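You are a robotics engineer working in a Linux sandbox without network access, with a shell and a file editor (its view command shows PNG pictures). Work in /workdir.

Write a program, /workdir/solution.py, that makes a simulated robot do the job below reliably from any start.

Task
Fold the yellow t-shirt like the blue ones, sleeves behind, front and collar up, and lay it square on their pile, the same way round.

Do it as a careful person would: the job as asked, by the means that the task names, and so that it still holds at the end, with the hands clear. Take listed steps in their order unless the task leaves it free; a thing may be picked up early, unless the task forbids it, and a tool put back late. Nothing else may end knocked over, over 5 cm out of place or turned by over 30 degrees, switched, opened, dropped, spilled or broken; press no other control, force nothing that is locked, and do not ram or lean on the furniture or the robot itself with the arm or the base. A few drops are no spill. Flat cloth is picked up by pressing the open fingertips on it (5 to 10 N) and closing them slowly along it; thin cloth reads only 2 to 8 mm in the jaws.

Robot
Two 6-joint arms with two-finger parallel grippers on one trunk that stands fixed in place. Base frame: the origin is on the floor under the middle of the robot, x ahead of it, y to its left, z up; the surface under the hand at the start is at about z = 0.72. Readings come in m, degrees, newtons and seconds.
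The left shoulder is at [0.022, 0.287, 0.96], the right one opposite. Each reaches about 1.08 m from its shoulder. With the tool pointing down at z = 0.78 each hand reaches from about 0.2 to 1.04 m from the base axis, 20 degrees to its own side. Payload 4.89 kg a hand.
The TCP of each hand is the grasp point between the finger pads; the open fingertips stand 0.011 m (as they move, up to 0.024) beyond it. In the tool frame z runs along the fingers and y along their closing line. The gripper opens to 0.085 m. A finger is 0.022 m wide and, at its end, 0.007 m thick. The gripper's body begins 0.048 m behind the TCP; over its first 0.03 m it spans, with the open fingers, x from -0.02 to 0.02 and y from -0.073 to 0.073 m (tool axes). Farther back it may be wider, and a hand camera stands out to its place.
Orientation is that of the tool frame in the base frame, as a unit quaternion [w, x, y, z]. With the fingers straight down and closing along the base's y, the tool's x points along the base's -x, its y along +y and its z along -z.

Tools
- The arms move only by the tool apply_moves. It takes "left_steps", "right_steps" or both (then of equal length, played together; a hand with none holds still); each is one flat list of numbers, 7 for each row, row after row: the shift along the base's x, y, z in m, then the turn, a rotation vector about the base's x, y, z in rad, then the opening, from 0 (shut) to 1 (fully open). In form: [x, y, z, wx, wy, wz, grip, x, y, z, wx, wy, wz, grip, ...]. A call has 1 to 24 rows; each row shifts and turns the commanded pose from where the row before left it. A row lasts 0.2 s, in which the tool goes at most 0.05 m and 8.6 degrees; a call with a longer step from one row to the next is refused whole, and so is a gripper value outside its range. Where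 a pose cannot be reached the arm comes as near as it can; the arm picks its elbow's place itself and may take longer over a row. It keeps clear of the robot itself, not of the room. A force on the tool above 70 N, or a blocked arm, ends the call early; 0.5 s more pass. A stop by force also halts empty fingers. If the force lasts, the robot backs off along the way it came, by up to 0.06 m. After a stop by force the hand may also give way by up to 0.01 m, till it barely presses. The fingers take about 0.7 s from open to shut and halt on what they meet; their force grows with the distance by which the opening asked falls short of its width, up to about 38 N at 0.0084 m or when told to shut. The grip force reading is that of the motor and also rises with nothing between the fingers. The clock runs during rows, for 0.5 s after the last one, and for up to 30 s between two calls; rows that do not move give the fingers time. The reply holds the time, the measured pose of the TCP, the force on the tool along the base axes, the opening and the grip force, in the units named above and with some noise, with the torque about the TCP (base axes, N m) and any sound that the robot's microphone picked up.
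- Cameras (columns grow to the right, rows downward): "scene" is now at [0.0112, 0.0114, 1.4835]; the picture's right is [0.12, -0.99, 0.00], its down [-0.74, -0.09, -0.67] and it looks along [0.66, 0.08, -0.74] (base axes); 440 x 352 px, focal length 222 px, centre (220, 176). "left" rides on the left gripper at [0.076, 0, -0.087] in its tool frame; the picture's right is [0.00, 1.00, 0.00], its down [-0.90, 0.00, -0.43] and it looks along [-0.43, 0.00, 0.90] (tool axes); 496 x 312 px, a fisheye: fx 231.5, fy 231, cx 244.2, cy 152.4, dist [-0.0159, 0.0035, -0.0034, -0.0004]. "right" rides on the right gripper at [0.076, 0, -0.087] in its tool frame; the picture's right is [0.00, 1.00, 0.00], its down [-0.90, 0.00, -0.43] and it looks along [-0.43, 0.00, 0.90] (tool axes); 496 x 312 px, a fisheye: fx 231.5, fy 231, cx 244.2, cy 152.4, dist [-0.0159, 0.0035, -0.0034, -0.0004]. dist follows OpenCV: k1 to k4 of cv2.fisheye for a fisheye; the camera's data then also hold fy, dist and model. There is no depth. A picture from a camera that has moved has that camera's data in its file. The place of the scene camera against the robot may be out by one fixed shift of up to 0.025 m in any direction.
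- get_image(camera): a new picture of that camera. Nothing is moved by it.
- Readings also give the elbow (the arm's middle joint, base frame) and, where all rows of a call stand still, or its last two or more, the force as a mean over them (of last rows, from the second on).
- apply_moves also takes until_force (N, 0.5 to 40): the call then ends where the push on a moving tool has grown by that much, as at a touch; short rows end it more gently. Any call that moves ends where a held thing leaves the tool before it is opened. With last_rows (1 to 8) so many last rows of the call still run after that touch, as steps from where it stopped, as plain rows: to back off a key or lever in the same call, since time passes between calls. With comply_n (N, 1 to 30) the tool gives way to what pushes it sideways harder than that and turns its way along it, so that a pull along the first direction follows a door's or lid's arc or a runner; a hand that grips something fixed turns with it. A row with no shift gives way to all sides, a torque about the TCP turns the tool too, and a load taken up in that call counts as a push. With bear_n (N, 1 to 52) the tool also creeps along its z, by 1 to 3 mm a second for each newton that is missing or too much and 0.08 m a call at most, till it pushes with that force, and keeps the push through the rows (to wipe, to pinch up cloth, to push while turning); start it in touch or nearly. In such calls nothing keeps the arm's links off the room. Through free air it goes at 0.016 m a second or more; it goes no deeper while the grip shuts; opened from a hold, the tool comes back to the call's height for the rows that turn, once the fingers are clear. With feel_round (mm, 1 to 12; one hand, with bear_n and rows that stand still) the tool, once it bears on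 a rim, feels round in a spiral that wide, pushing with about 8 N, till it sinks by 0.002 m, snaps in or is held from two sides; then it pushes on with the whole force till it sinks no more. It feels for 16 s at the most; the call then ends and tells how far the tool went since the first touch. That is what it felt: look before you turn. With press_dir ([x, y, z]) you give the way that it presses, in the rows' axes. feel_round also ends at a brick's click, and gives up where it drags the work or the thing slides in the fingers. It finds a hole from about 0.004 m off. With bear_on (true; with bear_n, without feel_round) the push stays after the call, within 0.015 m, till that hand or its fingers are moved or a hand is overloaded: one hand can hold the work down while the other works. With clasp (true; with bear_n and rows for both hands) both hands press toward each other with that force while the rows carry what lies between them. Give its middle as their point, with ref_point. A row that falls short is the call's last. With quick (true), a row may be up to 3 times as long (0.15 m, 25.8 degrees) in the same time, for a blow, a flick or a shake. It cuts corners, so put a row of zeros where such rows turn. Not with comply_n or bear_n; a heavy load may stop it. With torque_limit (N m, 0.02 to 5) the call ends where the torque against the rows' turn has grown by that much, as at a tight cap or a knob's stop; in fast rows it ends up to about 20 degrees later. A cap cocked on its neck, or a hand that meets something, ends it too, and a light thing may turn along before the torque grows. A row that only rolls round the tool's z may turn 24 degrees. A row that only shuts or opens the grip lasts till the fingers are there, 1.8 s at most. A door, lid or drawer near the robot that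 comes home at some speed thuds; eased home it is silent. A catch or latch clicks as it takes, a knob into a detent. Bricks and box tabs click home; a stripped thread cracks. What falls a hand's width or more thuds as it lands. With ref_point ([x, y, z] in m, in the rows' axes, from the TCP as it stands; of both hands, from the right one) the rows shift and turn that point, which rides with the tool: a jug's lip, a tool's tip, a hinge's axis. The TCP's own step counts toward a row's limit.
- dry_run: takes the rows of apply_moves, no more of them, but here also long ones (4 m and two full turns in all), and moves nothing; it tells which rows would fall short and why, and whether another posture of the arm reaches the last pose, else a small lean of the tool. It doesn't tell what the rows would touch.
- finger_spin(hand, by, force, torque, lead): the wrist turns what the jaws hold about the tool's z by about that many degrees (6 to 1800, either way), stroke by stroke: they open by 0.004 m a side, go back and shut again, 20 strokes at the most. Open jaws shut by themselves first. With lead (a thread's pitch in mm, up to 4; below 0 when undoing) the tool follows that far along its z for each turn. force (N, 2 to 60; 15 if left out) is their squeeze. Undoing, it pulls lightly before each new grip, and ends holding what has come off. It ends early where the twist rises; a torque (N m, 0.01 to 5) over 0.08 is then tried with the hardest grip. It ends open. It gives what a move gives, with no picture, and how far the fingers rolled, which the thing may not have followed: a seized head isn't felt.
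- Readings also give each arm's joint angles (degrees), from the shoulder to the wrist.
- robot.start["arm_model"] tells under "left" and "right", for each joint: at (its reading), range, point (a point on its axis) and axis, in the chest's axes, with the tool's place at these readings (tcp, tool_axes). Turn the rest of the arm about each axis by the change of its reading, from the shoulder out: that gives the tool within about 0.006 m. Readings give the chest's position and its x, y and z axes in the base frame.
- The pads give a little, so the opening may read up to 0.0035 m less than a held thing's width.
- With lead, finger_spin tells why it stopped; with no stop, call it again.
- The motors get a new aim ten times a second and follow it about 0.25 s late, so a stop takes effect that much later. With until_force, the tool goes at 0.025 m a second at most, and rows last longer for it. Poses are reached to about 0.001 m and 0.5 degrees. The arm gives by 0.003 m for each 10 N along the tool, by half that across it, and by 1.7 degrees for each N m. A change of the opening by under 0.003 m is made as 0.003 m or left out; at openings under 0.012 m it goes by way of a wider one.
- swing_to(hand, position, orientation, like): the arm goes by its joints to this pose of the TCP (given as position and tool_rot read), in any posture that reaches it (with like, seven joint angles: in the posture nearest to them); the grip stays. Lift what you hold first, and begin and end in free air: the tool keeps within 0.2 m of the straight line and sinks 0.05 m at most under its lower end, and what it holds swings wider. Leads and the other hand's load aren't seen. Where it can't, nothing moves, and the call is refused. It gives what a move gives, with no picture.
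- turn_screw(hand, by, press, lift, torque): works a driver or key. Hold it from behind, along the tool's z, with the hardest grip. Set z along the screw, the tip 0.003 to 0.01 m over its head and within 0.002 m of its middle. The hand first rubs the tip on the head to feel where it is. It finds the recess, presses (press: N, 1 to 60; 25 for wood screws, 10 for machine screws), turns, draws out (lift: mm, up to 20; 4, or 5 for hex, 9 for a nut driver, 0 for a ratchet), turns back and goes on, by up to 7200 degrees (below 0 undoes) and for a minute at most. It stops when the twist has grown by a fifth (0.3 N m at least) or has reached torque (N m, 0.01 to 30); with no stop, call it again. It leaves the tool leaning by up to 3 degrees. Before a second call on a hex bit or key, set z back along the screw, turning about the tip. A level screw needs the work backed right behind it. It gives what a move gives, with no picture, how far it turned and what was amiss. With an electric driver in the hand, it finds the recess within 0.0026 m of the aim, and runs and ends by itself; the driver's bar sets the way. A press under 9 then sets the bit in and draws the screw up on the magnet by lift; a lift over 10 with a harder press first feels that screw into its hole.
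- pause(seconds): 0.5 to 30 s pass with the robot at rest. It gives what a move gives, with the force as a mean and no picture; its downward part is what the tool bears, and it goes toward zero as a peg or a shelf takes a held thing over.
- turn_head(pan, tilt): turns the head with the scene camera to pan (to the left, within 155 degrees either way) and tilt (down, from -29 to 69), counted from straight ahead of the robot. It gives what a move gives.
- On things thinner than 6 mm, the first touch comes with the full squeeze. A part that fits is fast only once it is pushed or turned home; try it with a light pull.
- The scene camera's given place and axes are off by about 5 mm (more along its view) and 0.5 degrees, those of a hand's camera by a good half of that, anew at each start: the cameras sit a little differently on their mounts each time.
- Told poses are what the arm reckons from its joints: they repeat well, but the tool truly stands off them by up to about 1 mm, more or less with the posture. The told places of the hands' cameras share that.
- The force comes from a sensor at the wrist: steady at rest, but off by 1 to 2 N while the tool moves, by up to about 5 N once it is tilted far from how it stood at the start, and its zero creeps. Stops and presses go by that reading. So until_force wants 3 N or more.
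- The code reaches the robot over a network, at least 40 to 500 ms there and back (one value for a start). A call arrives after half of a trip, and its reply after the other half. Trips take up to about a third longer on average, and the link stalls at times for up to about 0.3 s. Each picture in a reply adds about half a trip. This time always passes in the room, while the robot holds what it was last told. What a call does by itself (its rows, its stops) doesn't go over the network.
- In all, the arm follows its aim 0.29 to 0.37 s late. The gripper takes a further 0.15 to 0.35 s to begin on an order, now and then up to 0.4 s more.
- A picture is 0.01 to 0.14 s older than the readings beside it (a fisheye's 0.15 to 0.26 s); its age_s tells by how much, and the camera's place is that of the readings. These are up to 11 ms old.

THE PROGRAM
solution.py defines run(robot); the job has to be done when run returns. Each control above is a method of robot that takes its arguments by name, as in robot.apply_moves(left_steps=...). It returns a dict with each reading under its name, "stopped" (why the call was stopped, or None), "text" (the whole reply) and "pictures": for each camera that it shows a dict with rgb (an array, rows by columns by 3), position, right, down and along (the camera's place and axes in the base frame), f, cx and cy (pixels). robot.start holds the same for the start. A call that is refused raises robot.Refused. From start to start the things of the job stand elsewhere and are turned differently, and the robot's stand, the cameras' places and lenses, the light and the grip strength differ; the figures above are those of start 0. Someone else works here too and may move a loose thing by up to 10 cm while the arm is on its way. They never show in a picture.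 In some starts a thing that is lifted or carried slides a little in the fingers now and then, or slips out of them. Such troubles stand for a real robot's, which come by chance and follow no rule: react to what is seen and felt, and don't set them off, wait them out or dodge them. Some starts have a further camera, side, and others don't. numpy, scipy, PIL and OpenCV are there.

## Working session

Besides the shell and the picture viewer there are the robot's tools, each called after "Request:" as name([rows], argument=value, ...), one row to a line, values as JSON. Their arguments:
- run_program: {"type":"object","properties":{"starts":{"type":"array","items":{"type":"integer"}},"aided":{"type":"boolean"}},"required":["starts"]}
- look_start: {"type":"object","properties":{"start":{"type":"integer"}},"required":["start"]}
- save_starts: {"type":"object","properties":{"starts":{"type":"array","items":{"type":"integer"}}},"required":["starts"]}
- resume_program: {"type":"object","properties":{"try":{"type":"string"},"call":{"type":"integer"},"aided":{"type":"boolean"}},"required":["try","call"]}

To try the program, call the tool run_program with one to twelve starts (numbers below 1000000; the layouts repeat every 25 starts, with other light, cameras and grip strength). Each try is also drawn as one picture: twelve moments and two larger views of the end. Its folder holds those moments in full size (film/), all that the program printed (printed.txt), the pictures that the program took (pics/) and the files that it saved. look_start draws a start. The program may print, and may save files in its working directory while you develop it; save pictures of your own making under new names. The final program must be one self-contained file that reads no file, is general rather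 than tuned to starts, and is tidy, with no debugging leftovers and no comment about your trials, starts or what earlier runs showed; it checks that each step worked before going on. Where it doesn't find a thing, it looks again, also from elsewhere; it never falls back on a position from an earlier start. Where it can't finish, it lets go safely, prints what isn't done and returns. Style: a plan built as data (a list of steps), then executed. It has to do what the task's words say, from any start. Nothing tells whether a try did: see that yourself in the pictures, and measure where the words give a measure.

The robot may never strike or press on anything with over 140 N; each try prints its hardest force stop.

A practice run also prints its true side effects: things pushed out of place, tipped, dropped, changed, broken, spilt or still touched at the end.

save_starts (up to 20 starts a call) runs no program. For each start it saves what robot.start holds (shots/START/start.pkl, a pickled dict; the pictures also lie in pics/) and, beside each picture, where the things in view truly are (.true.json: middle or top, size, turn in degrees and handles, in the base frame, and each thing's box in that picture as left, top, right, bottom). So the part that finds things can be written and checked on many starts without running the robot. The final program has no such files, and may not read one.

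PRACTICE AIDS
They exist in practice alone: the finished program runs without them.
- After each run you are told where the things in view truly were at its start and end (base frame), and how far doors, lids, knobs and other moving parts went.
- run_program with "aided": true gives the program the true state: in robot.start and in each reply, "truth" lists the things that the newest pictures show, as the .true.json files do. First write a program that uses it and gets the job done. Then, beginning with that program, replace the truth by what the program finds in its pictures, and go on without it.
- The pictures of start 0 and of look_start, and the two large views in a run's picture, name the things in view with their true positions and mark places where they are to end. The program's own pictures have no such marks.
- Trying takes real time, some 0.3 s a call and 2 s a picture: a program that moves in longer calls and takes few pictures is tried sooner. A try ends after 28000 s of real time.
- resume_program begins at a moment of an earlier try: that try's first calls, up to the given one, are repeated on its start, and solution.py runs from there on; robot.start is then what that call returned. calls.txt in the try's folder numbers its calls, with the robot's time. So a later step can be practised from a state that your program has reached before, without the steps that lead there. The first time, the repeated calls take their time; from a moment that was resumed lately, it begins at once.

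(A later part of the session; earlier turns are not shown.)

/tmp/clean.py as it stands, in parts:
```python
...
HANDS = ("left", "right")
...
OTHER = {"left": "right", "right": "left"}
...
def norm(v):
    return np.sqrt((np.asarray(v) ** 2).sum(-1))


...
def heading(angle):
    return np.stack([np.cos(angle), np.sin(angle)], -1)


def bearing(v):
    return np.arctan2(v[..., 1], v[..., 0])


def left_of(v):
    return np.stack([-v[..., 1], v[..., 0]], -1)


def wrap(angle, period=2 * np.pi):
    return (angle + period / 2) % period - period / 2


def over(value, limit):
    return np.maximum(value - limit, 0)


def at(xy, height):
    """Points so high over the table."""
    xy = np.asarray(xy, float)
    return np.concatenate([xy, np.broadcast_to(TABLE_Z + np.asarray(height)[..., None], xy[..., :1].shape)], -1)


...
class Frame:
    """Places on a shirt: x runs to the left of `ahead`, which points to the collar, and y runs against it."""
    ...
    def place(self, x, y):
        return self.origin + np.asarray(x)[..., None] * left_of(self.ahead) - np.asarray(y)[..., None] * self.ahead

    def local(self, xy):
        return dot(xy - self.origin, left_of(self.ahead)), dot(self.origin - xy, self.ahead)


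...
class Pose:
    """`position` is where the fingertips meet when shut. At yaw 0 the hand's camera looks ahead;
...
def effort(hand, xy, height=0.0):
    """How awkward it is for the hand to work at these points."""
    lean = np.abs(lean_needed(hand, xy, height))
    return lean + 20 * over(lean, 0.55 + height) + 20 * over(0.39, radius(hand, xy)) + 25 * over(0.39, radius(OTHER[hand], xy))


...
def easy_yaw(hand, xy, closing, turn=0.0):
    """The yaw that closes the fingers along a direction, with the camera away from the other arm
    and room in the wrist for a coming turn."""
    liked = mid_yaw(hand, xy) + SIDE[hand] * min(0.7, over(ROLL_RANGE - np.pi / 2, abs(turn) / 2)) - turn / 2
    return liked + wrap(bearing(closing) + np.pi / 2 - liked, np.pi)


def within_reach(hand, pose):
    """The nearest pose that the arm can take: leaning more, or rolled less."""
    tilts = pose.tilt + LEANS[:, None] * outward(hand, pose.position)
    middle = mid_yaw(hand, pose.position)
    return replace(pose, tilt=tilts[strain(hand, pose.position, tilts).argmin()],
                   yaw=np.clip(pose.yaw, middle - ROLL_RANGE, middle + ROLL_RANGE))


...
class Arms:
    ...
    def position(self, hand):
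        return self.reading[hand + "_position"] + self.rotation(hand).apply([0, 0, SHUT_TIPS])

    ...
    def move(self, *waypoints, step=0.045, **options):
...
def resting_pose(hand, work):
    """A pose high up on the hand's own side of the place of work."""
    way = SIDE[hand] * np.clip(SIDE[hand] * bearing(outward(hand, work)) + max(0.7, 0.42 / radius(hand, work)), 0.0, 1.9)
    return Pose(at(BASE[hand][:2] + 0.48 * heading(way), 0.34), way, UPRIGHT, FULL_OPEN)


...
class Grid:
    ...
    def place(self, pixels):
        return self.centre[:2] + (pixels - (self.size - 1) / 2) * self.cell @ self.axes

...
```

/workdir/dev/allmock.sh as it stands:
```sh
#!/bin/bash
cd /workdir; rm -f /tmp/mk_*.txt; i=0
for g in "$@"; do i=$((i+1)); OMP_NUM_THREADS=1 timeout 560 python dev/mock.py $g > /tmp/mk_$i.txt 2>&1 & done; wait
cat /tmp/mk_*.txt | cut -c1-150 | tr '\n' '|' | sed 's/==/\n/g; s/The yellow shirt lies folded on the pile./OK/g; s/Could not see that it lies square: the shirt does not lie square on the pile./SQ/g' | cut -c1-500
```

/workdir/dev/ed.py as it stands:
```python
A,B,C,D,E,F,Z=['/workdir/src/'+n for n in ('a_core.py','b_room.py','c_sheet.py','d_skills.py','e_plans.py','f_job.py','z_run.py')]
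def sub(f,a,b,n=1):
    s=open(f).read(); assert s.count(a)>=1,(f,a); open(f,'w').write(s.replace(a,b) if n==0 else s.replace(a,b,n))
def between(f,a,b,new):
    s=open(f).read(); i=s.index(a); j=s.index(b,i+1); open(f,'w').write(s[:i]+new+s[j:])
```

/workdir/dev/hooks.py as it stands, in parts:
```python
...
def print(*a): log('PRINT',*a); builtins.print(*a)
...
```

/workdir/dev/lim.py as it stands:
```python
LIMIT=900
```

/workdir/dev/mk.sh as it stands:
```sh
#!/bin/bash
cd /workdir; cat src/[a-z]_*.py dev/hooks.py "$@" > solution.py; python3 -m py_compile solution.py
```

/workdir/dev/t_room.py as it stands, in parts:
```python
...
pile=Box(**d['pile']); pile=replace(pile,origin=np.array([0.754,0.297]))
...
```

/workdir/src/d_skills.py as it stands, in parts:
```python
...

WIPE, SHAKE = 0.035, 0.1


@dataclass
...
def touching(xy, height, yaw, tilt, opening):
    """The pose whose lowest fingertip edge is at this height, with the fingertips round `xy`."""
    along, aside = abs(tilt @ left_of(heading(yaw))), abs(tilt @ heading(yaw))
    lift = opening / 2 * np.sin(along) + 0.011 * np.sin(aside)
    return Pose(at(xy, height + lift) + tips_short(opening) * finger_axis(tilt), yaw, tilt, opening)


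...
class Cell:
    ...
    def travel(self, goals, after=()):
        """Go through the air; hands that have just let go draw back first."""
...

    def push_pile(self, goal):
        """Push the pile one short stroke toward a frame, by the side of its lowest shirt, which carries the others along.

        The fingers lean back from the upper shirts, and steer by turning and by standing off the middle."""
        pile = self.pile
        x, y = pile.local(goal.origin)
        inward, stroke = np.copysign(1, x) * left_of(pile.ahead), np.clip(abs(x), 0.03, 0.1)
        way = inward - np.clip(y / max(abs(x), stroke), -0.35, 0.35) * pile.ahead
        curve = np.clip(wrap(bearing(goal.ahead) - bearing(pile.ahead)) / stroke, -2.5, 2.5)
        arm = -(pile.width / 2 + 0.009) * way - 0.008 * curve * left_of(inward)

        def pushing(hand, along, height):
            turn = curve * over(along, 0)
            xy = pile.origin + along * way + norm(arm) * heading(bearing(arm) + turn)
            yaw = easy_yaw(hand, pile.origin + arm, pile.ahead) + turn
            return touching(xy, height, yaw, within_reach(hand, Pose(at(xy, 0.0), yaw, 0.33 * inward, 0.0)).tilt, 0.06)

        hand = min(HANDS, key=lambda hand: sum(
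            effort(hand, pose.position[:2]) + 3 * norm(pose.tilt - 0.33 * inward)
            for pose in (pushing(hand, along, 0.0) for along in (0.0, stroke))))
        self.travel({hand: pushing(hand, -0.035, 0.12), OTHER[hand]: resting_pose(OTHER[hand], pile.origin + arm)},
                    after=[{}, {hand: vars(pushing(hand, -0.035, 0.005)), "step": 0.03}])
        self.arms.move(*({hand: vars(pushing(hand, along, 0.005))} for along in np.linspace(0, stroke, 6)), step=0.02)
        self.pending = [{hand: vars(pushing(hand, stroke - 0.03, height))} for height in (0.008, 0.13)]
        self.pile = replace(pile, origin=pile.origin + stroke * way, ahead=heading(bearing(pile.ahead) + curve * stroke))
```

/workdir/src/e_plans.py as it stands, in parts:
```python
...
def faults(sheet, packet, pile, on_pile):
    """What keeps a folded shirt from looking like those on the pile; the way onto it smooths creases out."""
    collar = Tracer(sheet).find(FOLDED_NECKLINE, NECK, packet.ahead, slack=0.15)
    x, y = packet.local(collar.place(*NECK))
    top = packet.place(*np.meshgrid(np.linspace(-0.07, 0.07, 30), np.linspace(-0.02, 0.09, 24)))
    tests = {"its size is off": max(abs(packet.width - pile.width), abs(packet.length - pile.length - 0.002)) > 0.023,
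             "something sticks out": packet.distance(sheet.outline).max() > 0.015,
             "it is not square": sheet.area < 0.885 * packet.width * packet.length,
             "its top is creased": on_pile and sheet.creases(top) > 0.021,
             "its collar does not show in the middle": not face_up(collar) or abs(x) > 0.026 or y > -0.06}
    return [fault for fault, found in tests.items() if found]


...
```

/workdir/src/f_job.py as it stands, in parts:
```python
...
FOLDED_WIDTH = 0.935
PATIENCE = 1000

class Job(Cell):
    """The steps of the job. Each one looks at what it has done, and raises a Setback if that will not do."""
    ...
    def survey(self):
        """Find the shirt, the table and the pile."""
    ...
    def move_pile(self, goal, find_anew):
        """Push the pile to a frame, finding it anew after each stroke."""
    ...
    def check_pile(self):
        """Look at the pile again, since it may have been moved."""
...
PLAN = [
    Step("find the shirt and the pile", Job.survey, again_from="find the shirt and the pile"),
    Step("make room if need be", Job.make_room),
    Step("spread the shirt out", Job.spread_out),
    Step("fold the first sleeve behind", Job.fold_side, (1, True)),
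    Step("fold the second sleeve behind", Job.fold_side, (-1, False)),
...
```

```bash
cd /workdir; cat src/*.py > /tmp/clean.py; cat bak/src_047/*.py > solution.py; for s in 37 87; do echo == $s; grep -v "pic \|^  File\|^    \|Traceback" runs/048_start$s/log.txt | cut -c1-330; done; sed -n '/^class Arms/,/^def resting_pose/p' src/a_core.py | head -170
```

```text
== 37
  1 2.3 experiment/survey/look/travel/travel l[0.481 0.556 1.143] F[-0.2 -0.2 -1.1] o85.2 r[0.504 0.258 1.171] F[0.5 1.3 0.3] o85.2 
< find_table Table(inward=[0.71  0.704] near=0.479 far=1.229 right=-0.751 left=0.649)
  4 8.2 periment/survey/find_pile/look/travel/travel l[0.745 0.177 1.003] F[ 0.1  0.1 -1. ] o85.2 r[ 0.541 -0.42   1.085] F[0.3 0.5 0.2] o85.2 
  6 9.9 periment/survey/find_pile/look/travel/travel l[0.765 0.287 1.003] F[ 0.2 -0.4 -0.4] o85.2 r[ 0.54  -0.42   1.084] F[0.1 0.2 0.3] o85.2 
PILE B([0.754 0.297],28.7,0.189x0.228,h0.036) [('pile0.75', [0.756, 0.297, 0.751], 29.0), ('pile0.73', [0.752, 0.299, 0.73], 26.0)]
< plan_room -0.280
> [7 10s] push_pile F([0.888 0.051],28.7) 
  8 14.5 make_room/move_pile/push_pile/travel/travel l[0.684 0.423 0.747] F[ 0.1 -0.5 -0.5] o60.0 r[ 0.54  -0.42   1.085] F[-0.1  0.4  0.1] o85.2 
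  9 17.0 experiment/make_room/move_pile/push_pile l[0.749 0.305 0.746] F[-0.7  0.9 -0.7] o60.0 
  10 20.5 room/move_pile/check_pile/look/travel/travel l[0.818 0.204 1.004] F[-0.3  0.2 -1.2] o85.2 r[ 0.54  -0.42   1.085] F[0.1 0.4 0.5] o85.2 
PILE B([0.802 0.208],28.3,0.188x0.228,h0.036) [('pile0.75', [0.804, 0.209, 0.751], 28.0), ('pile0.73', [0.801, 0.209, 0.73], 26.0)]
> [11 20s] push_pile F([0.888 0.051],28.7) 
  12 24.4 make_room/move_pile/push_pile/travel/travel l[0.733 0.335 0.747] F[-0.2  0.1 -0.6] o60.0 r[ 0.54  -0.42   1.084] F[0.3 0.1 0.1] o85.2 
  13 27.5 experiment/make_room/move_pile/push_pile l[0.796 0.216 0.747] F[-0.1  0.9 -0.2] o60.0 
  14 31.0 room/move_pile/check_pile/look/travel/travel l[0.817 0.133 1.016] F[-0.5 -1.2 -0.8] o85.2 r[ 0.537 -0.468  1.085] F[ 0.1  0.8 -0.1] o85.2 
PILE B([0.847 0.12 ],27.8,0.190x0.231,h0.036) [('pile0.75', [0.851, 0.121, 0.751], 28.0), ('pile0.73', [0.848, 0.12, 0.73], 26.0)]
> [15 31s] push_pile F([0.888 0.051],28.7) 
  16 34.7 make_room/move_pile/push_pile/travel/travel l[0.772 0.243 0.746] F[ 0.5  0.4 -0.6] o60.0 r[ 0.541 -0.42   1.084] F[0.5 0.2 0.3] o85.2 
  17 36.9 experiment/make_room/move_pile/push_pile l[0.83  0.144 0.747] F[-0.4  1.3 -0.6] o60.0 
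  18 40.4 room/move_pile/check_pile/look/travel/travel l[0.827 0.079 1.022] F[-0.4 -0.3 -1. ] o84.8 r[ 0.532 -0.507  1.085] F[ 0.3  0.5 -0.1] o85.2 
PILE B([0.886 0.051],28.2,0.190x0.232,h0.036) [('pile0.75', [0.891, 0.053, 0.751], 28.0), ('pile0.73', [0.888, 0.051, 0.73], 26.0)]
  20 44.1 make_room/see/look/travel/travel l[0.486 0.551 1.103] F[ 0.4  0.2 -0.6] o84.8 r[0.512 0.271 1.13 ] F[0.5 1.4 0.5] o85.2 
SAVE 1 make_room call 22 {'top_z': 0.793, 'own_corners': [[0.466, 0.389, 0.722], [0.513, 0.44, 0.747], [0.408, 0.462, 0.721], [0.553, 0.402, 0.721]], 'lies_open': 0.21, 'neck': [0.451, 0.545, 0.721]}
  area 0.029 hidden 0
PRINT out B([0.886 0.051],28.2,0.189x0.228,h0.036) home B([0.754 0.297],28.7,0.189x0.228,h0.036) t 44.1
> [22 44s] push_pile B([0.754 0.297],28.7,0.189x0.228,h0.036) 
  23 48.2 experiment/move_pile/push_pile/travel/travel l[0.529 0.523 1.085] F[ 0.  -0.5 -1. ] o84.8 r[ 0.951 -0.078  0.755] F[0.2 2.  0.9] o60.4 
  24 51.3 experiment/move_pile/push_pile r[0.889 0.041 0.752] F[0.8 0.7 1.6] o60.8 
  25 54.6 ment/move_pile/check_pile/look/travel/travel l[0.831 0.141 1.009] F[-0.1 -0.6 -0.7] o84.8 r[ 0.538 -0.457  1.084] F[0.1 0.2 0.1] o85.2 
PILE B([0.852 0.145],21.3,0.189x0.228,h0.036) [('pile0.75', [0.853, 0.148, 0.751], 23.0), ('pile0.73', [0.853, 0.14, 0.73], 17.0)]
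> [26 55s] push_pile B([0.754 0.297],28.7,0.189x0.228,h0.036) 
  27 58.3 experiment/move_pile/push_pile/travel/travel l[0.932 0.028 0.753] F[-1.  -1.2 -1. ] o60.4 r[ 0.531 -0.511  1.085] F[-0.4  0.6  0.1] o85.2 
  28 62.1 experiment/move_pile/push_pile l[0.876 0.149 0.754] F[ 2.4 -5.7  7.8] o62.0 
  29 63.4 ment/move_pile/check_pile/look/travel/travel l[0.886 0.123 0.826] F[-0.8 -0.7 -0.4] o60.0 r[ 0.531 -0.511  1.085] F[-0.2  0.5  0.7] o85.2 stopped in row 3 (left hand): the held thing left the tool; the commanded pose is now the 
SETBACK ('the left hand did not get where it was sent',) ['check_pile:1822', 'look:1006', 'travel:976', 'travel:406', 'move:353']
<run_path>.Setback: the left hand did not get where it was sent

END 29 63.4
== 87
  1 2.3 experiment/survey/look/travel/travel l[0.484 0.557 1.143] F[-0.1  0.1 -0.2] o85.2 r[0.506 0.259 1.171] F[-0.6  0.1  0.2] o85.2 
< find_table Table(inward=[0.711 0.703] near=0.482 far=1.237 right=-0.746 left=0.654)
  4 8.5 periment/survey/find_pile/look/travel/travel l[0.74  0.183 1.003] F[ 0.1 -0.1 -0.4] o85.2 r[ 0.54  -0.42   1.085] F[-0.1 -0.3  0.1] o85.2 
  6 10.1 periment/survey/find_pile/look/travel/travel l[0.759 0.293 1.004] F[ 0.2  0.  -0.2] o85.2 r[ 0.54  -0.42   1.085] F[-0.6  0.   1.1] o85.2 
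PILE B([0.754 0.301],28.3,0.193x0.232,h0.033) [('pile0.75', [0.756, 0.297, 0.751], 29.0), ('pile0.73', [0.752, 0.299, 0.73], 26.0)]
< plan_room -0.280
> [7 10s] push_pile F([0.887 0.054],28.3) 
  8 15.2 make_room/move_pile/push_pile/travel/travel l[0.685 0.43  0.746] F[-0.6 -0.4  0.1] o60.0 r[ 0.541 -0.42   1.085] F[-1.1  0.   0.7] o85.2 
  9 17.5 experiment/make_room/move_pile/push_pile l[0.748 0.311 0.75 ] F[-1.2  4.6  7.5] o62.0 
  10 21.0 room/move_pile/check_pile/look/travel/travel l[0.818 0.207 1.   ] F[ 0.1  0.2 -0.4] o85.2 r[ 0.54  -0.42   1.085] F[-0.3 -0.2  1. ] o85.2 
PILE B([0.8   0.218],28.5,0.192x0.229,h0.033) [('pile0.75', [0.801, 0.214, 0.751], 29.0), ('pile0.73', [0.798, 0.216, 0.73], 27.0)]
> [11 21s] push_pile F([0.887 0.054],28.3) 
  12 24.7 make_room/move_pile/push_pile/travel/travel l[0.731 0.347 0.747] F[-0.3 -0.2  0. ] o60.4 r[ 0.54  -0.42   1.085] F[0.6 0.2 0.2] o85.2 
  13 27.8 experiment/make_room/move_pile/push_pile l[0.794 0.23  0.749] F[-2.6  4.3  7.4] o62.0 
  14 28.8 room/move_pile/check_pile/look/travel/travel l[0.78  0.255 0.81 ] F[-0.3 -0.6 -0.8] o60.4 r[ 0.541 -0.42   1.084] F[0.4 0.3 0.7] o85.2 stopped in row 3 (left hand): the held thing left the tool; the commanded pose is now the 
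SETBACK ('the left hand did not get where it was sent',) ['check_pile:1822', 'look:1006', 'travel:976', 'travel:406', 'move:353']
<run_path>.Setback: the left hand did not get where it was sent

END 14 28.8
class Arms:
    """Moves the two hands through waypoints and keeps the newest readings.

    A waypoint maps hands to the Pose fields that change; "step" in it sets the length of its rows."""

    def __init__(self, robot):
        self.robot, self.reading = robot, robot.start
        self.pose = {}
        for hand in HANDS:
            width = self.reading[hand + "_opening"]
            self.pose[hand] = self.measured(hand, 0.0 if width < 0.015 else min(width, FULL_OPEN))

    def rotation(self, hand):
        w, x, y, z = self.reading[hand + "_tool_rot"]
        return Rotation.from_quat([x, y, z, w])

    def position(self, hand):
        return self.reading[hand + "_position"] + self.rotation(hand).apply([0, 0, SHUT_TIPS])

    def measured(self, hand, opening):
        axis = self.rotation(hand).apply([0, 0, 1])
        pose = Pose(self.position(hand), 0.0, unit(axis[:2]) * np.arccos(np.clip(-axis[2], -1, 1)), opening)
        yaw, middle = -(pose.rotation().inv() * self.rotation(hand)).as_rotvec()[2], mid_yaw(hand, pose.position)
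        return replace(pose, yaw=middle + wrap(yaw - middle))

    def holds(self, hand):
        return self.pose[hand].opening == 0 and self.reading[hand + "_opening"] > 0.0008

    def track(self, waypoints, step):
        """The poses of both hands, row by row, and the last ones as they were asked for."""
        track, now = {hand: [] for hand in HANDS}, self.pose
        for point in waypoints:
            goal = {hand: replace(now[hand], **point.get(hand, {})) for hand in HANDS}
            count = 1
            for hand in HANDS:
                a, b = within_reach(hand, now[hand]), within_reach(hand, goal[hand])
                turn = np.hypot(b.yaw - a.yaw, norm(b.tilt - a.tilt)) / (0.28 if step > 0.05 else 0.13)
                count = max(count, int(np.ceil(max(norm(b.position - a.position) / point.get("step", step), turn))))
            for hand in HANDS:
                track[hand] += [within_reach(hand, now[hand].towards(goal[hand], (i + 1) / count)) for i in range(count)]
            now = goal
        return track, now

    def move(self, *waypoints, step=0.045, **options):
        track, goal = self.track(waypoints, step)
        hands = [hand for hand in HANDS if any(hand in point for point in waypoints)]
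        try:
            stopped = self.play({hand: track[hand] for hand in hands}, step > 0.05, options)
        except self.robot.Refused as refusal:
            stopped, options = str(refusal), {}
        lost = []
        for hand in hands:
            if norm(self.position(hand) - goal[hand].position) < 0.012:
                self.pose[hand] = replace(goal[hand], position=self.position(hand)) if stopped else goal[hand]
            else:
                self.pose[hand] = self.measured(hand, goal[hand].opening if "until_force" in options else
                                                min(self.reading[hand + "_opening"], FULL_OPEN))
                lost.append(hand)
        if lost and not (stopped and "until_force" in options):
            raise Setback(f"the {lost[0]} hand did not get where it was sent")
        return stopped

    def play(self, track, quick, options):
        longest, widest = (0.14, 0.42) if quick else (0.049, 0.147)
        last = {hand: (np.array(self.reading[hand + "_position"]), self.rotation(hand)) for hand in track}
        rows = {hand: [] for hand in track}
        for poses in zip(*track.values()):
            steps = {}
            for hand, pose in zip(track, poses):
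                tcp, rotation = pose.position - SHUT_TIPS * finger_axis(pose.tilt), pose.rotation()
                steps[hand] = (tcp - last[hand][0], (rotation * last[hand][1].inv()).as_rotvec(), pose.opening)
                last[hand] = (tcp, rotation)
            parts = max(int(max(norm(s) / longest, norm(t) / widest)) + 1 for s, t, _ in steps.values())
            for hand, (shift, turn, opening) in steps.items():
                rows[hand] += [[*shift / parts, *turn / parts, np.clip(opening / FULL_OPEN, 0, 1)]] * parts
        if quick:
            options = dict(options, quick=True)
        for first in range(0, len(next(iter(rows.values()))), 24):
            steps = {hand + "_steps": [float(v) for row in rows[hand][first:first + 24] for v in row] for hand in rows}
            self.reading = self.robot.apply_moves(**steps, **options)
            if self.reading["stopped"]:
                break
        return self.reading["stopped"]

    def swing(self, now, goals):
        """Waypoints to these poses on arcs round the arms' bases."""
        def between(hand, share):
            a, b = now[hand].position, goals[hand].position
            angle = (1 - share) * bearing(outward(hand, a)) + share * bearing(outward(hand, b))
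            pose = now[hand].towards(goals[hand], share)
            pose.position[:2] = BASE[hand][:2] + ((1 - share) * radius(hand, a) + share * radius(hand, b)) * heading(angle)
            return vars(pose)
        count = 1 + int(max(norm(outward(hand, now[hand].position) - outward(hand, pose.position))
                            for hand, pose in goals.items()) / 0.6)
        return [{hand: between(hand, (i + 1) / count) for hand in goals} for i in range(count)]

    def travel(self, goals, before=(), after=()):
        """Take the hands through the air to these poses, by a route on which the arms do not meet."""
        now = self.track(before, FREE_STEP)[1]
        aside = {hand: resting_pose(hand, goals.get(hand, now[hand]).position) for hand in HANDS}
        routes = [[goals], *([{hand: goals[hand]} for hand in order if hand in goals] for order in (HANDS, HANDS[::-1])),
                  *([{hand: aside[hand]}, {**now, **goals}] for hand in goals), [aside, {**now, **goals}]]
        tried = []
        for route in routes:
            waypoints, poses = list(before), now
            for stage in route:
                waypoints += self.swing(poses, stage)
                poses = {**poses, **stage}
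            gaps = gap_along(self.track(waypoints, FREE_STEP)[0])
            tried.append((gaps.min(), waypoints))
            if gaps.min() >= min(0.015, gaps[0], gaps[-1]) - 0.002:
                break
        self.move(*max(tried, key=lambda trial: trial[0])[1], *after, step=FREE_STEP)

    def part(self):
        """Take the open hands up and aside in turn, so that an arm which is shut in by the other gets free."""
        for hand in (*HANDS, HANDS[0]):
            if self.pose[hand].opening > 0:
                with suppress(Setback):
                    goal = resting_pose(hand, self.pose[OTHER[hand]].position)
                    self.move(*self.swing(self.pose, {hand: goal}), step=FREE_STEP)


def resting_pose(hand, work):
```

```bash
cd /workdir; python3 - <<'EOF'
exec(open('dev/ed.py').read())
sub(D,'WIPE, SHAKE = 0.035, 0.1\n','WIPE, SHAKE = 0.035, 0.1\nPUSH_HEIGHT, PUSH_LEAN, PUSH_WIDTH, PUSH_SHIFT = 0.002, 0.2, 0.045, 0.05\n')
between(D,"        def pushing(hand, along, height):","        self.pile = replace(pile, origin=pile.origin + stroke",'''        def pushing(hand, along, height=PUSH_HEIGHT):
            turn = curve * over(along, 0)
            xy = pile.origin + along * way + norm(arm) * heading(bearing(arm) + turn)
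            yaw = easy_yaw(hand, pile.origin + arm, pile.ahead) + turn
            tilt = within_reach(hand, Pose(at(xy, 0.0), yaw, PUSH_LEAN * inward, 0.0)).tilt
            return touching(xy + PUSH_SHIFT * (tilt @ pile.ahead) * pile.ahead, height, yaw, tilt, PUSH_WIDTH)

        hand = min(HANDS, key=lambda hand: sum(effort(hand, pose.position[:2]) + 3 * norm(pose.tilt - PUSH_LEAN * inward)
                                               for pose in (pushing(hand, 0.0), pushing(hand, stroke))))
        self.travel({hand: pushing(hand, -0.035, 0.12), OTHER[hand]: resting_pose(OTHER[hand], pile.origin + arm)},
                    after=[{}, {hand: vars(pushing(hand, -0.035, 0.01)), "step": 0.03}])
        self.arms.move(*({hand: vars(pushing(hand, along))} for along in np.linspace(-0.02, stroke, 7)), step=0.02)
        self.pending = [{hand: vars(pushing(hand, stroke - 0.03, height))} for height in (0.006, 0.13)]
        with suppress(Setback):
            self.arms.move(*self.pending)
        self.pending = self.pending[1:]
''')
EOF
cat > dev/x_push.py <<'EOF'
LIMIT=175
def experiment(robot):
    global PUSH_HEIGHT, PUSH_LEAN, PUSH_WIDTH, PUSH_SHIFT
    job=Job(robot); job.survey(); k=int(robot.start['pictures']['scene']['rgb'].astype(int).sum()); home=job.pile
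    V=[(0.002,0.2,0.045,0.05),(0.002,0.28,0.035,0.08),(0.002,0.15,0.06,0.1),(0.002,0.28,0.055,0.12)]
    def true(): return ' '.join('(%.0f %.0f %.0f)'%(*(1000*(np.array(robot.truth[n]['centre'][:2])-o)),robot.truth[n]['yaw']-a) for n,o,a in (('pile0.75',[0.756,0.297],-61),('pile0.73',[0.752,0.299],-64)))
    for cycle in range(2):
        PUSH_HEIGHT, PUSH_LEAN, PUSH_WIDTH, PUSH_SHIFT = v = V[(k+cycle)%4]
        seen=[]
        def look(): job.check_pile(); seen.append(true())
        job.move_pile(Frame(home.place(-0.28,0),home.ahead),job.check_pile); seen.append(true())
        job.move_pile(home,look); print(v,' | '.join(seen))
EOF
dev/mk.sh dev/x_push.py
```

```text
(no output)
```

Request:
run_program(starts=[12,37,62,87,112,137,1012,1037], aided=true)

```text
start 12: the program ran to its end; ended at 163 s after 67 calls; force stops 0; side effects: none; picture: runs/049_start12/film.png
truly, at the start (base frame, m): yellow t-shirt middle [0.491, 0.451, 0.745], its own corners (two of the hem, then the upper outer ends) [[0.466, 0.389, 0.722], [0.513, 0.44, 0.747], [0.408, 0.462, 0.721], [0.553, 0.402, 0.721]], the middle of its top edge [0.451, 0.545, 0.721], 21% lying open; folded blue t-shirt middle [0.756, 0.297, 0.751], turned -61.0 degrees; folded blue t-shirt middle [0.752, 0.299, 0.73], turned -64.0 degrees
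truly, at the end (base frame, m): yellow t-shirt middle [0.491, 0.451, 0.745], its own corners (two of the hem, then the upper outer ends) [[0.466, 0.389, 0.722], [0.513, 0.44, 0.747], [0.408, 0.462, 0.721], [0.553, 0.402, 0.721]], the middle of its top edge [0.451, 0.545, 0.721], 21% lying open; folded blue t-shirt middle [0.748, 0.294, 0.751], turned -58.0 degrees; folded blue t-shirt middle [0.749, 0.291, 0.73], turned -60.0 degrees
(0.002, 0.28, 0.055, 0.12) (130 -243 -2) (131 -246 -1) | (83 -159 1) (85 -162 1) | (25 -77 3) (29 -83 4) | (-8 -6 3) (-5 -10 4)
(0.002, 0.2, 0.045, 0.05) (126 -243 -1) (129 -248 -1) | (82 -155 0) (87 -160 1) | (30 -72 4) (35 -77 4) | (-8 -3 3) (-3 -8 4)
t 162 calls 67

start 37: the program ran to its end; ended at 139 s after 67 calls; force stops 0; side effects: none; picture: runs/049_start37/film.png
truly, at the start (base frame, m): yellow t-shirt middle [0.491, 0.451, 0.745], its own corners (two of the hem, then the upper outer ends) [[0.466, 0.389, 0.722], [0.513, 0.44, 0.747], [0.408, 0.462, 0.721], [0.553, 0.402, 0.721]], the middle of its top edge [0.451, 0.545, 0.721], 21% lying open
truly, at the end (base frame, m): yellow t-shirt middle [0.491, 0.451, 0.745], its own corners (two of the hem, then the upper outer ends) [[0.466, 0.389, 0.722], [0.513, 0.44, 0.747], [0.408, 0.462, 0.721], [0.553, 0.402, 0.721]], the middle of its top edge [0.451, 0.545, 0.721], 21% lying open; folded blue t-shirt middle [0.749, 0.29, 0.751], turned -57.0 degrees; folded blue t-shirt middle [0.75, 0.288, 0.73], turned -60.0 degrees
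(0.002, 0.2, 0.045, 0.05) (132 -243 -1) (134 -247 -1) | (85 -159 1) (89 -163 0) | (34 -79 4) (40 -83 4) | (-7 -4 4) (-1 -10 4)
(0.002, 0.28, 0.035, 0.08) (129 -243 -1) (133 -247 -1) | (87 -156 -1) (90 -159 -1) | (29 -78 4) (35 -82 4) | (-7 -7 4) (-2 -11 4)
t 139 calls 67

start 62: the program ran to its end; ended at 138 s after 67 calls; force stops 0; side effects: none; picture: runs/049_start62/film.png
truly, at the start (base frame, m): yellow t-shirt middle [0.491, 0.451, 0.745], its own corners (two of the hem, then the upper outer ends) [[0.466, 0.389, 0.722], [0.513, 0.44, 0.747], [0.408, 0.462, 0.721], [0.553, 0.402, 0.721]], the middle of its top edge [0.451, 0.545, 0.721], 21% lying open; folded blue t-shirt middle [0.756, 0.297, 0.751], turned -61.0 degrees
truly, at the end (base frame, m): yellow t-shirt middle [0.491, 0.451, 0.745], its own corners (two of the hem, then the upper outer ends) [[0.466, 0.389, 0.722], [0.513, 0.44, 0.747], [0.408, 0.462, 0.721], [0.553, 0.402, 0.721]], the middle of its top edge [0.451, 0.545, 0.721], 21% lying open; folded blue t-shirt middle [0.747, 0.296, 0.751], turned -58.0 degrees; folded blue t-shirt middle [0.748, 0.292, 0.73], turned -60.0 degrees
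(0.002, 0.28, 0.055, 0.12) (128 -243 -2) (128 -245 -1) | (81 -154 0) (83 -156 0) | (22 -71 4) (26 -75 4) | (-10 -3 3) (-6 -8 3)
(0.002, 0.2, 0.045, 0.05) (125 -240 -1) (128 -246 -1) | (78 -150 1) (82 -155 1) | (25 -65 4) (30 -69 4) | (-9 -1 3) (-4 -7 4)
t 138 calls 67

start 87: the program ran to its end; ended at 135 s after 67 calls; force stops 0; side effects: none; picture: runs/049_start87/film.png
truly, at the start (base frame, m): yellow t-shirt middle [0.491, 0.451, 0.745], its own corners (two of the hem, then the upper outer ends) [[0.466, 0.389, 0.722], [0.513, 0.44, 0.747], [0.408, 0.462, 0.721], [0.553, 0.402, 0.721]], the middle of its top edge [0.451, 0.545, 0.721], 21% lying open; folded blue t-shirt middle [0.756, 0.297, 0.751], turned -61.0 degrees; folded blue t-shirt middle [0.752, 0.299, 0.73], turned -64.0 degrees
truly, at the end (base frame, m): yellow t-shirt middle [0.491, 0.451, 0.745], its own corners (two of the hem, then the upper outer ends) [[0.466, 0.389, 0.722], [0.513, 0.44, 0.747], [0.408, 0.462, 0.721], [0.553, 0.402, 0.721]], the middle of its top edge [0.451, 0.545, 0.721], 21% lying open; folded blue t-shirt middle [0.748, 0.296, 0.751], turned -57.0 degrees; folded blue t-shirt middle [0.749, 0.292, 0.73], turned -60.0 degrees
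(0.002, 0.28, 0.055, 0.12) (130 -244 -1) (131 -246 -1) | (81 -154 0) (83 -156 -1) | (20 -73 5) (23 -77 4) | (-10 -2 4) (-6 -9 4)
(0.002, 0.2, 0.045, 0.05) (127 -240 -1) (130 -247 -1) | (77 -148 1) (83 -154 1) | (23 -60 4) (29 -66 4) | (-8 -1 4) (-3 -7 4)
t 135 calls 67

start 112: the program ran to its end; ended at 144 s after 67 calls; force stops 0; side effects: none; picture: runs/049_start112/film.png
truly, at the start (base frame, m): yellow t-shirt middle [0.491, 0.451, 0.745], its own corners (two of the hem, then the upper outer ends) [[0.466, 0.389, 0.722], [0.513, 0.44, 0.747], [0.408, 0.462, 0.721], [0.553, 0.402, 0.721]], the middle of its top edge [0.451, 0.545, 0.721], 21% lying open
truly, at the end (base frame, m): yellow t-shirt middle [0.491, 0.451, 0.745], its own corners (two of the hem, then the upper outer ends) [[0.466, 0.389, 0.722], [0.513, 0.44, 0.747], [0.408, 0.462, 0.721], [0.553, 0.402, 0.721]], the middle of its top edge [0.451, 0.545, 0.721], 21% lying open; folded blue t-shirt middle [0.746, 0.297, 0.751], turned -57.0 degrees; folded blue t-shirt middle [0.747, 0.294, 0.73], turned -61.0 degrees
(0.002, 0.28, 0.055, 0.12) (128 -246 -2) (128 -247 -1) | (79 -153 1) (81 -155 0) | (20 -68 4) (24 -71 4) | (-10 -2 3) (-6 -7 3)
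(0.002, 0.2, 0.045, 0.05) (125 -243 -1) (127 -247 -1) | (77 -151 1) (81 -153 0) | (24 -60 4) (29 -65 3) | (-10 0 4) (-5 -5 3)
t 144 calls 67

start 137: the program ran to its end; ended at 142 s after 67 calls; force stops 0; side effects: none; picture: runs/049_start137/film.png
truly, at the start (base frame, m): yellow t-shirt middle [0.491, 0.451, 0.745], its own corners (two of the hem, then the upper outer ends) [[0.466, 0.389, 0.722], [0.513, 0.44, 0.747], [0.408, 0.462, 0.721], [0.553, 0.402, 0.721]], the middle of its top edge [0.451, 0.545, 0.721], 21% lying open
truly, at the end (base frame, m): yellow t-shirt middle [0.491, 0.451, 0.745], its own corners (two of the hem, then the upper outer ends) [[0.466, 0.389, 0.722], [0.513, 0.44, 0.747], [0.408, 0.462, 0.721], [0.553, 0.402, 0.721]], the middle of its top edge [0.451, 0.545, 0.721], 21% lying open; folded blue t-shirt middle [0.75, 0.291, 0.751], turned -60.0 degrees; folded blue t-shirt middle [0.752, 0.289, 0.73], turned -61.0 degrees
(0.002, 0.28, 0.035, 0.08) (127 -248 -1) (128 -250 -1) | (83 -162 0) (86 -165 0) | (29 -82 4) (33 -85 3) | (-6 -6 3) (-1 -10 3)
(0.002, 0.15, 0.06, 0.1) (127 -247 -3) (130 -250 -1) | (85 -159 -1) (90 -163 0) | (33 -75 1) (39 -79 3) | (-6 -6 1) (0 -10 3)
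t 142 calls 67

start 1012: the program ran to its end; ended at 143 s after 67 calls; force stops 0; side effects: none; picture: runs/049_start1012/film.png
truly, at the start (base frame, m): yellow t-shirt middle [0.491, 0.451, 0.745], its own corners (two of the hem, then the upper outer ends) [[0.466, 0.389, 0.722], [0.513, 0.44, 0.747], [0.408, 0.462, 0.721], [0.553, 0.402, 0.721]], the middle of its top edge [0.451, 0.545, 0.721], 21% lying open
truly, at the end (base frame, m): yellow t-shirt middle [0.491, 0.451, 0.745], its own corners (two of the hem, then the upper outer ends) [[0.466, 0.389, 0.722], [0.513, 0.44, 0.747], [0.408, 0.462, 0.721], [0.553, 0.402, 0.721]], the middle of its top edge [0.451, 0.545, 0.721], 21% lying open; folded blue t-shirt middle [0.756, 0.283, 0.751], turned -58.0 degrees; folded blue t-shirt middle [0.758, 0.281, 0.73], turned -60.0 degrees
(0.002, 0.28, 0.055, 0.12) (133 -249 -2) (135 -253 -2) | (93 -169 -1) (94 -172 -1) | (36 -98 3) (40 -104 3) | (-4 -16 3) (0 -21 4)
(0.002, 0.2, 0.045, 0.05) (132 -249 -1) (134 -254 -1) | (91 -170 -1) (95 -174 0) | (43 -93 3) (48 -98 3) | (0 -14 3) (6 -18 4)
t 142 calls 67

start 1037: the program ran to its end; ended at 139 s after 67 calls; force stops 0; side effects: none; picture: runs/049_start1037/film.png
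truly, at the start (base frame, m): yellow t-shirt middle [0.491, 0.451, 0.745], its own corners (two of the hem, then the upper outer ends) [[0.466, 0.389, 0.722], [0.513, 0.44, 0.747], [0.408, 0.462, 0.721], [0.553, 0.402, 0.721]], the middle of its top edge [0.451, 0.545, 0.721], 21% lying open; folded blue t-shirt middle [0.756, 0.297, 0.751], turned -61.0 degrees
truly, at the end (base frame, m): yellow t-shirt middle [0.491, 0.451, 0.745], its own corners (two of the hem, then the upper outer ends) [[0.466, 0.389, 0.722], [0.513, 0.44, 0.747], [0.408, 0.462, 0.721], [0.553, 0.402, 0.721]], the middle of its top edge [0.451, 0.545, 0.721], 21% lying open; folded blue t-shirt middle [0.747, 0.291, 0.751], turned -57.0 degrees; folded blue t-shirt middle [0.749, 0.285, 0.73], turned -60.0 degrees
(0.002, 0.28, 0.035, 0.08) (132 -249 -1) (131 -250 -1) | (88 -167 1) (88 -169 1) | (33 -87 4) (37 -92 4) | (-7 -8 4) (-3 -13 4)
(0.002, 0.15, 0.06, 0.1) (130 -245 -1) (131 -250 -1) | (87 -159 -2) (89 -164 -3) | (34 -81 4) (38 -87 3) | (-9 -6 4) (-3 -14 4)
t 139 calls 67
```

```bash
cd /workdir; grep -h "move_pile/push_pile [lr]" runs/049_*/log.txt | sed 's/.*F\[//; s/\].*//' | awk '{f=sqrt($1*$1+$2*$2+$3*$3); if(f>m)m=f; n++} END{print n, "strokes/retreats, max force", m}'; grep -h "SETBACK" runs/049_*/log.txt | head -3; grep "move_pile/push_pile [lr]" runs/049_start37/log.txt | cut -c1-110 | head -12
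python3 - <<'EOF'
exec(open('dev/ed.py').read())
sub(D,'PUSH_HEIGHT, PUSH_LEAN, PUSH_WIDTH, PUSH_SHIFT = 0.002, 0.2, 0.045, 0.05\n','')
s=open(D).read(); i=s.index("    def push_pile(self, goal):")
s=s[:i]+'''    def push_pile(self, goal):
        """Push the pile one short stroke toward a frame, by the side of its lowest shirt, which carries the others along.

        The fingers lean back from the upper shirts, and steer by turning and by standing off the middle."""
        pile = self.pile
        x, y = pile.local(goal.origin)
        inward, stroke = np.copysign(1, x) * left_of(pile.ahead), np.clip(abs(x), 0.03, 0.1)
        way, lean = inward - np.clip(y / max(abs(x), stroke), -0.35, 0.35) * pile.ahead, 0.28 * inward
        curve = np.clip(wrap(bearing(goal.ahead) - bearing(pile.ahead)) / stroke, -2.5, 2.5)
        arm = -(pile.width / 2 + 0.009) * way - 0.008 * curve * left_of(inward)

        def pushing(hand, along, height=0.002):
            turn = curve * over(along, 0)
            xy = pile.origin + along * way + norm(arm) * heading(bearing(arm) + turn)
            yaw = easy_yaw(hand, pile.origin + arm, pile.ahead) + turn
            tilt = within_reach(hand, Pose(at(xy, 0.0), yaw, lean, 0.0)).tilt
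            return touching(xy + 0.08 * (tilt @ pile.ahead) * pile.ahead, height, yaw, tilt, 0.045)

        hand = min(HANDS, key=lambda hand: sum(effort(hand, pose.position[:2]) + 10 * over((lean - pose.tilt) @ inward, 0)
                                               for pose in (pushing(hand, 0.0), pushing(hand, stroke))))
        self.travel({hand: pushing(hand, -0.035, 0.12), OTHER[hand]: resting_pose(OTHER[hand], pile.origin + arm)},
                    after=[{}, {hand: vars(pushing(hand, -0.035, 0.01)), "step": 0.03}])
        self.arms.move(*({hand: vars(pushing(hand, along))} for along in np.linspace(-0.02, stroke, 7)), step=0.02)
        self.pile = replace(pile, origin=pile.origin + stroke * way, ahead=heading(bearing(pile.ahead) + curve * stroke))
        self.pending = [{hand: vars(pushing(hand, stroke - 0.03, 0.13))}]
        with suppress(Setback):
            self.arms.move({hand: vars(pushing(hand, stroke - 0.03, 0.006))}, *self.pending)
'''
open(D,'w').write(s)
sub(E,'abs(x) > 0.026 or y > -0.06}','abs(x) > 0.021 or y > -0.06}')
sub(F,'PATIENCE = 1000','PATIENCE = 2400')
EOF
cat > dev/x_back.py <<'EOF'
_faults=faults
def faults(*a):
    found=_faults(*a)
    if AIDED[0] and found: print('would reject at %.0f s:'%SPY[0].t,found); return []
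    return found
_pb=Job.put_pile_back
def wrapped(self):
    print('push back begins at %.0f s'%SPY[0].t); _pb(self)
PLAN[-1].action=wrapped
AIDED=[False]; _run2=run
def run(robot):
    global LIMIT
    AIDED[0]='truth' in robot.start
    LIMIT=400 if AIDED[0] else 1e9
    _run2(robot)
EOF
dev/mk.sh dev/lim.py; timeout 200 dev/allmock.sh "12" "7"; grep "move_pile/push_pile [lr]" /tmp/mock/12/log.txt | cut -c1-90; mkdir -p bak/src_050; cp src/*.py bak/src_050; dev/mk.sh dev/x_back.py
```

```text
192 strokes/retreats, max force 6.67383
  9 17.7 experiment/move_pile/push_pile l[0.751 0.304 0.746] F[-0.4  0.1 -0.8] o45.2 
  10 19.2 experiment/move_pile/push_pile l[0.736 0.332 0.874] F[ 0.  -0.5 -0.7] o45.2 
  14 29.4 experiment/move_pile/push_pile l[0.795 0.213 0.746] F[-1.2  1.3  0.4] o44.8 
  15 30.9 experiment/move_pile/push_pile l[0.781 0.24  0.874] F[-0.3 -0.4 -1.2] o44.8 
  19 39.9 experiment/move_pile/push_pile l[0.831 0.144 0.746] F[-0.5  0.8 -1.2] o44.8 
  20 41.4 experiment/move_pile/push_pile l[0.816 0.169 0.874] F[-0.1  0.2 -1.2] o44.8 
  24 51.6 experiment/move_pile/push_pile r[0.893 0.045 0.75 ] F[ 0.5 -0.6  3.5] o45.6 
  25 53.1 experiment/move_pile/push_pile r[0.907 0.019 0.876] F[0.6 1.8 0.2] o45.6 
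  29 61.9 experiment/move_pile/push_pile l[0.844 0.127 0.746] F[ 0.5 -1.4 -0.7] o45.2 
  30 63.4 experiment/move_pile/push_pile l[0.859 0.101 0.875] F[-0.7 -0.4 -0.9] o44.8 
  34 69.9 experiment/move_pile/push_pile l[0.783 0.19  0.747] F[ 0.3 -1.7 -0.6] o45.2 
  35 71.4 experiment/move_pile/push_pile l[0.799 0.162 0.874] F[ 0.1 -0.4 -1.5] o45.2 

 start 12|SQ|OK|t 346 calls 162|cpu 21|
 start 7|SQ|OK|t 252 calls 117|cpu 18|
  9 13.7 make_room/move_pile/push_pile l[0.759 0.31  0.746] F[0. 0. 0.] o45.0 
  10 15.2 make_room/move_pile/push_pile l[0.744 0.336 0.874] F[0. 0. 0.] o45.0 
  14 25.4 make_room/move_pile/push_pile l[0.808 0.223 0.746] F[0. 0. 0.] o45.0 
  15 26.9 make_room/move_pile/push_pile l[0.793 0.249 0.874] F[0. 0. 0.] o45.0 
  19 35.9 make_room/move_pile/push_pile l[0.846 0.153 0.746] F[0. 0. 0.] o45.0 
  20 37.4 make_room/move_pile/push_pile l[0.832 0.179 0.874] F[0. 0. 0.] o45.0 
  147 317.7 put_pile_back/move_pile/push_pile r[0.915 0.052 0.751] F[0. 0. 0.] o45.0 
  148 319.2 put_pile_back/move_pile/push_pile r[0.929 0.026 0.878] F[0. 0. 0.] o45.0 
  152 329.0 put_pile_back/move_pile/push_pile r[0.851 0.121 0.75 ] F[0. 0. 0.] o45.0 
  153 330.5 put_pile_back/move_pile/push_pile r[0.86  0.092 0.877] F[0. 0. 0.] o45.0 
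  157 339.3 put_pile_back/move_pile/push_pile l[0.807 0.2   0.746] F[0. 0. 0.] o45.0 
  158 340.8 put_pile_back/move_pile/push_pile l[0.819 0.172 0.874] F[0. 0. 0.] o45.0 
```

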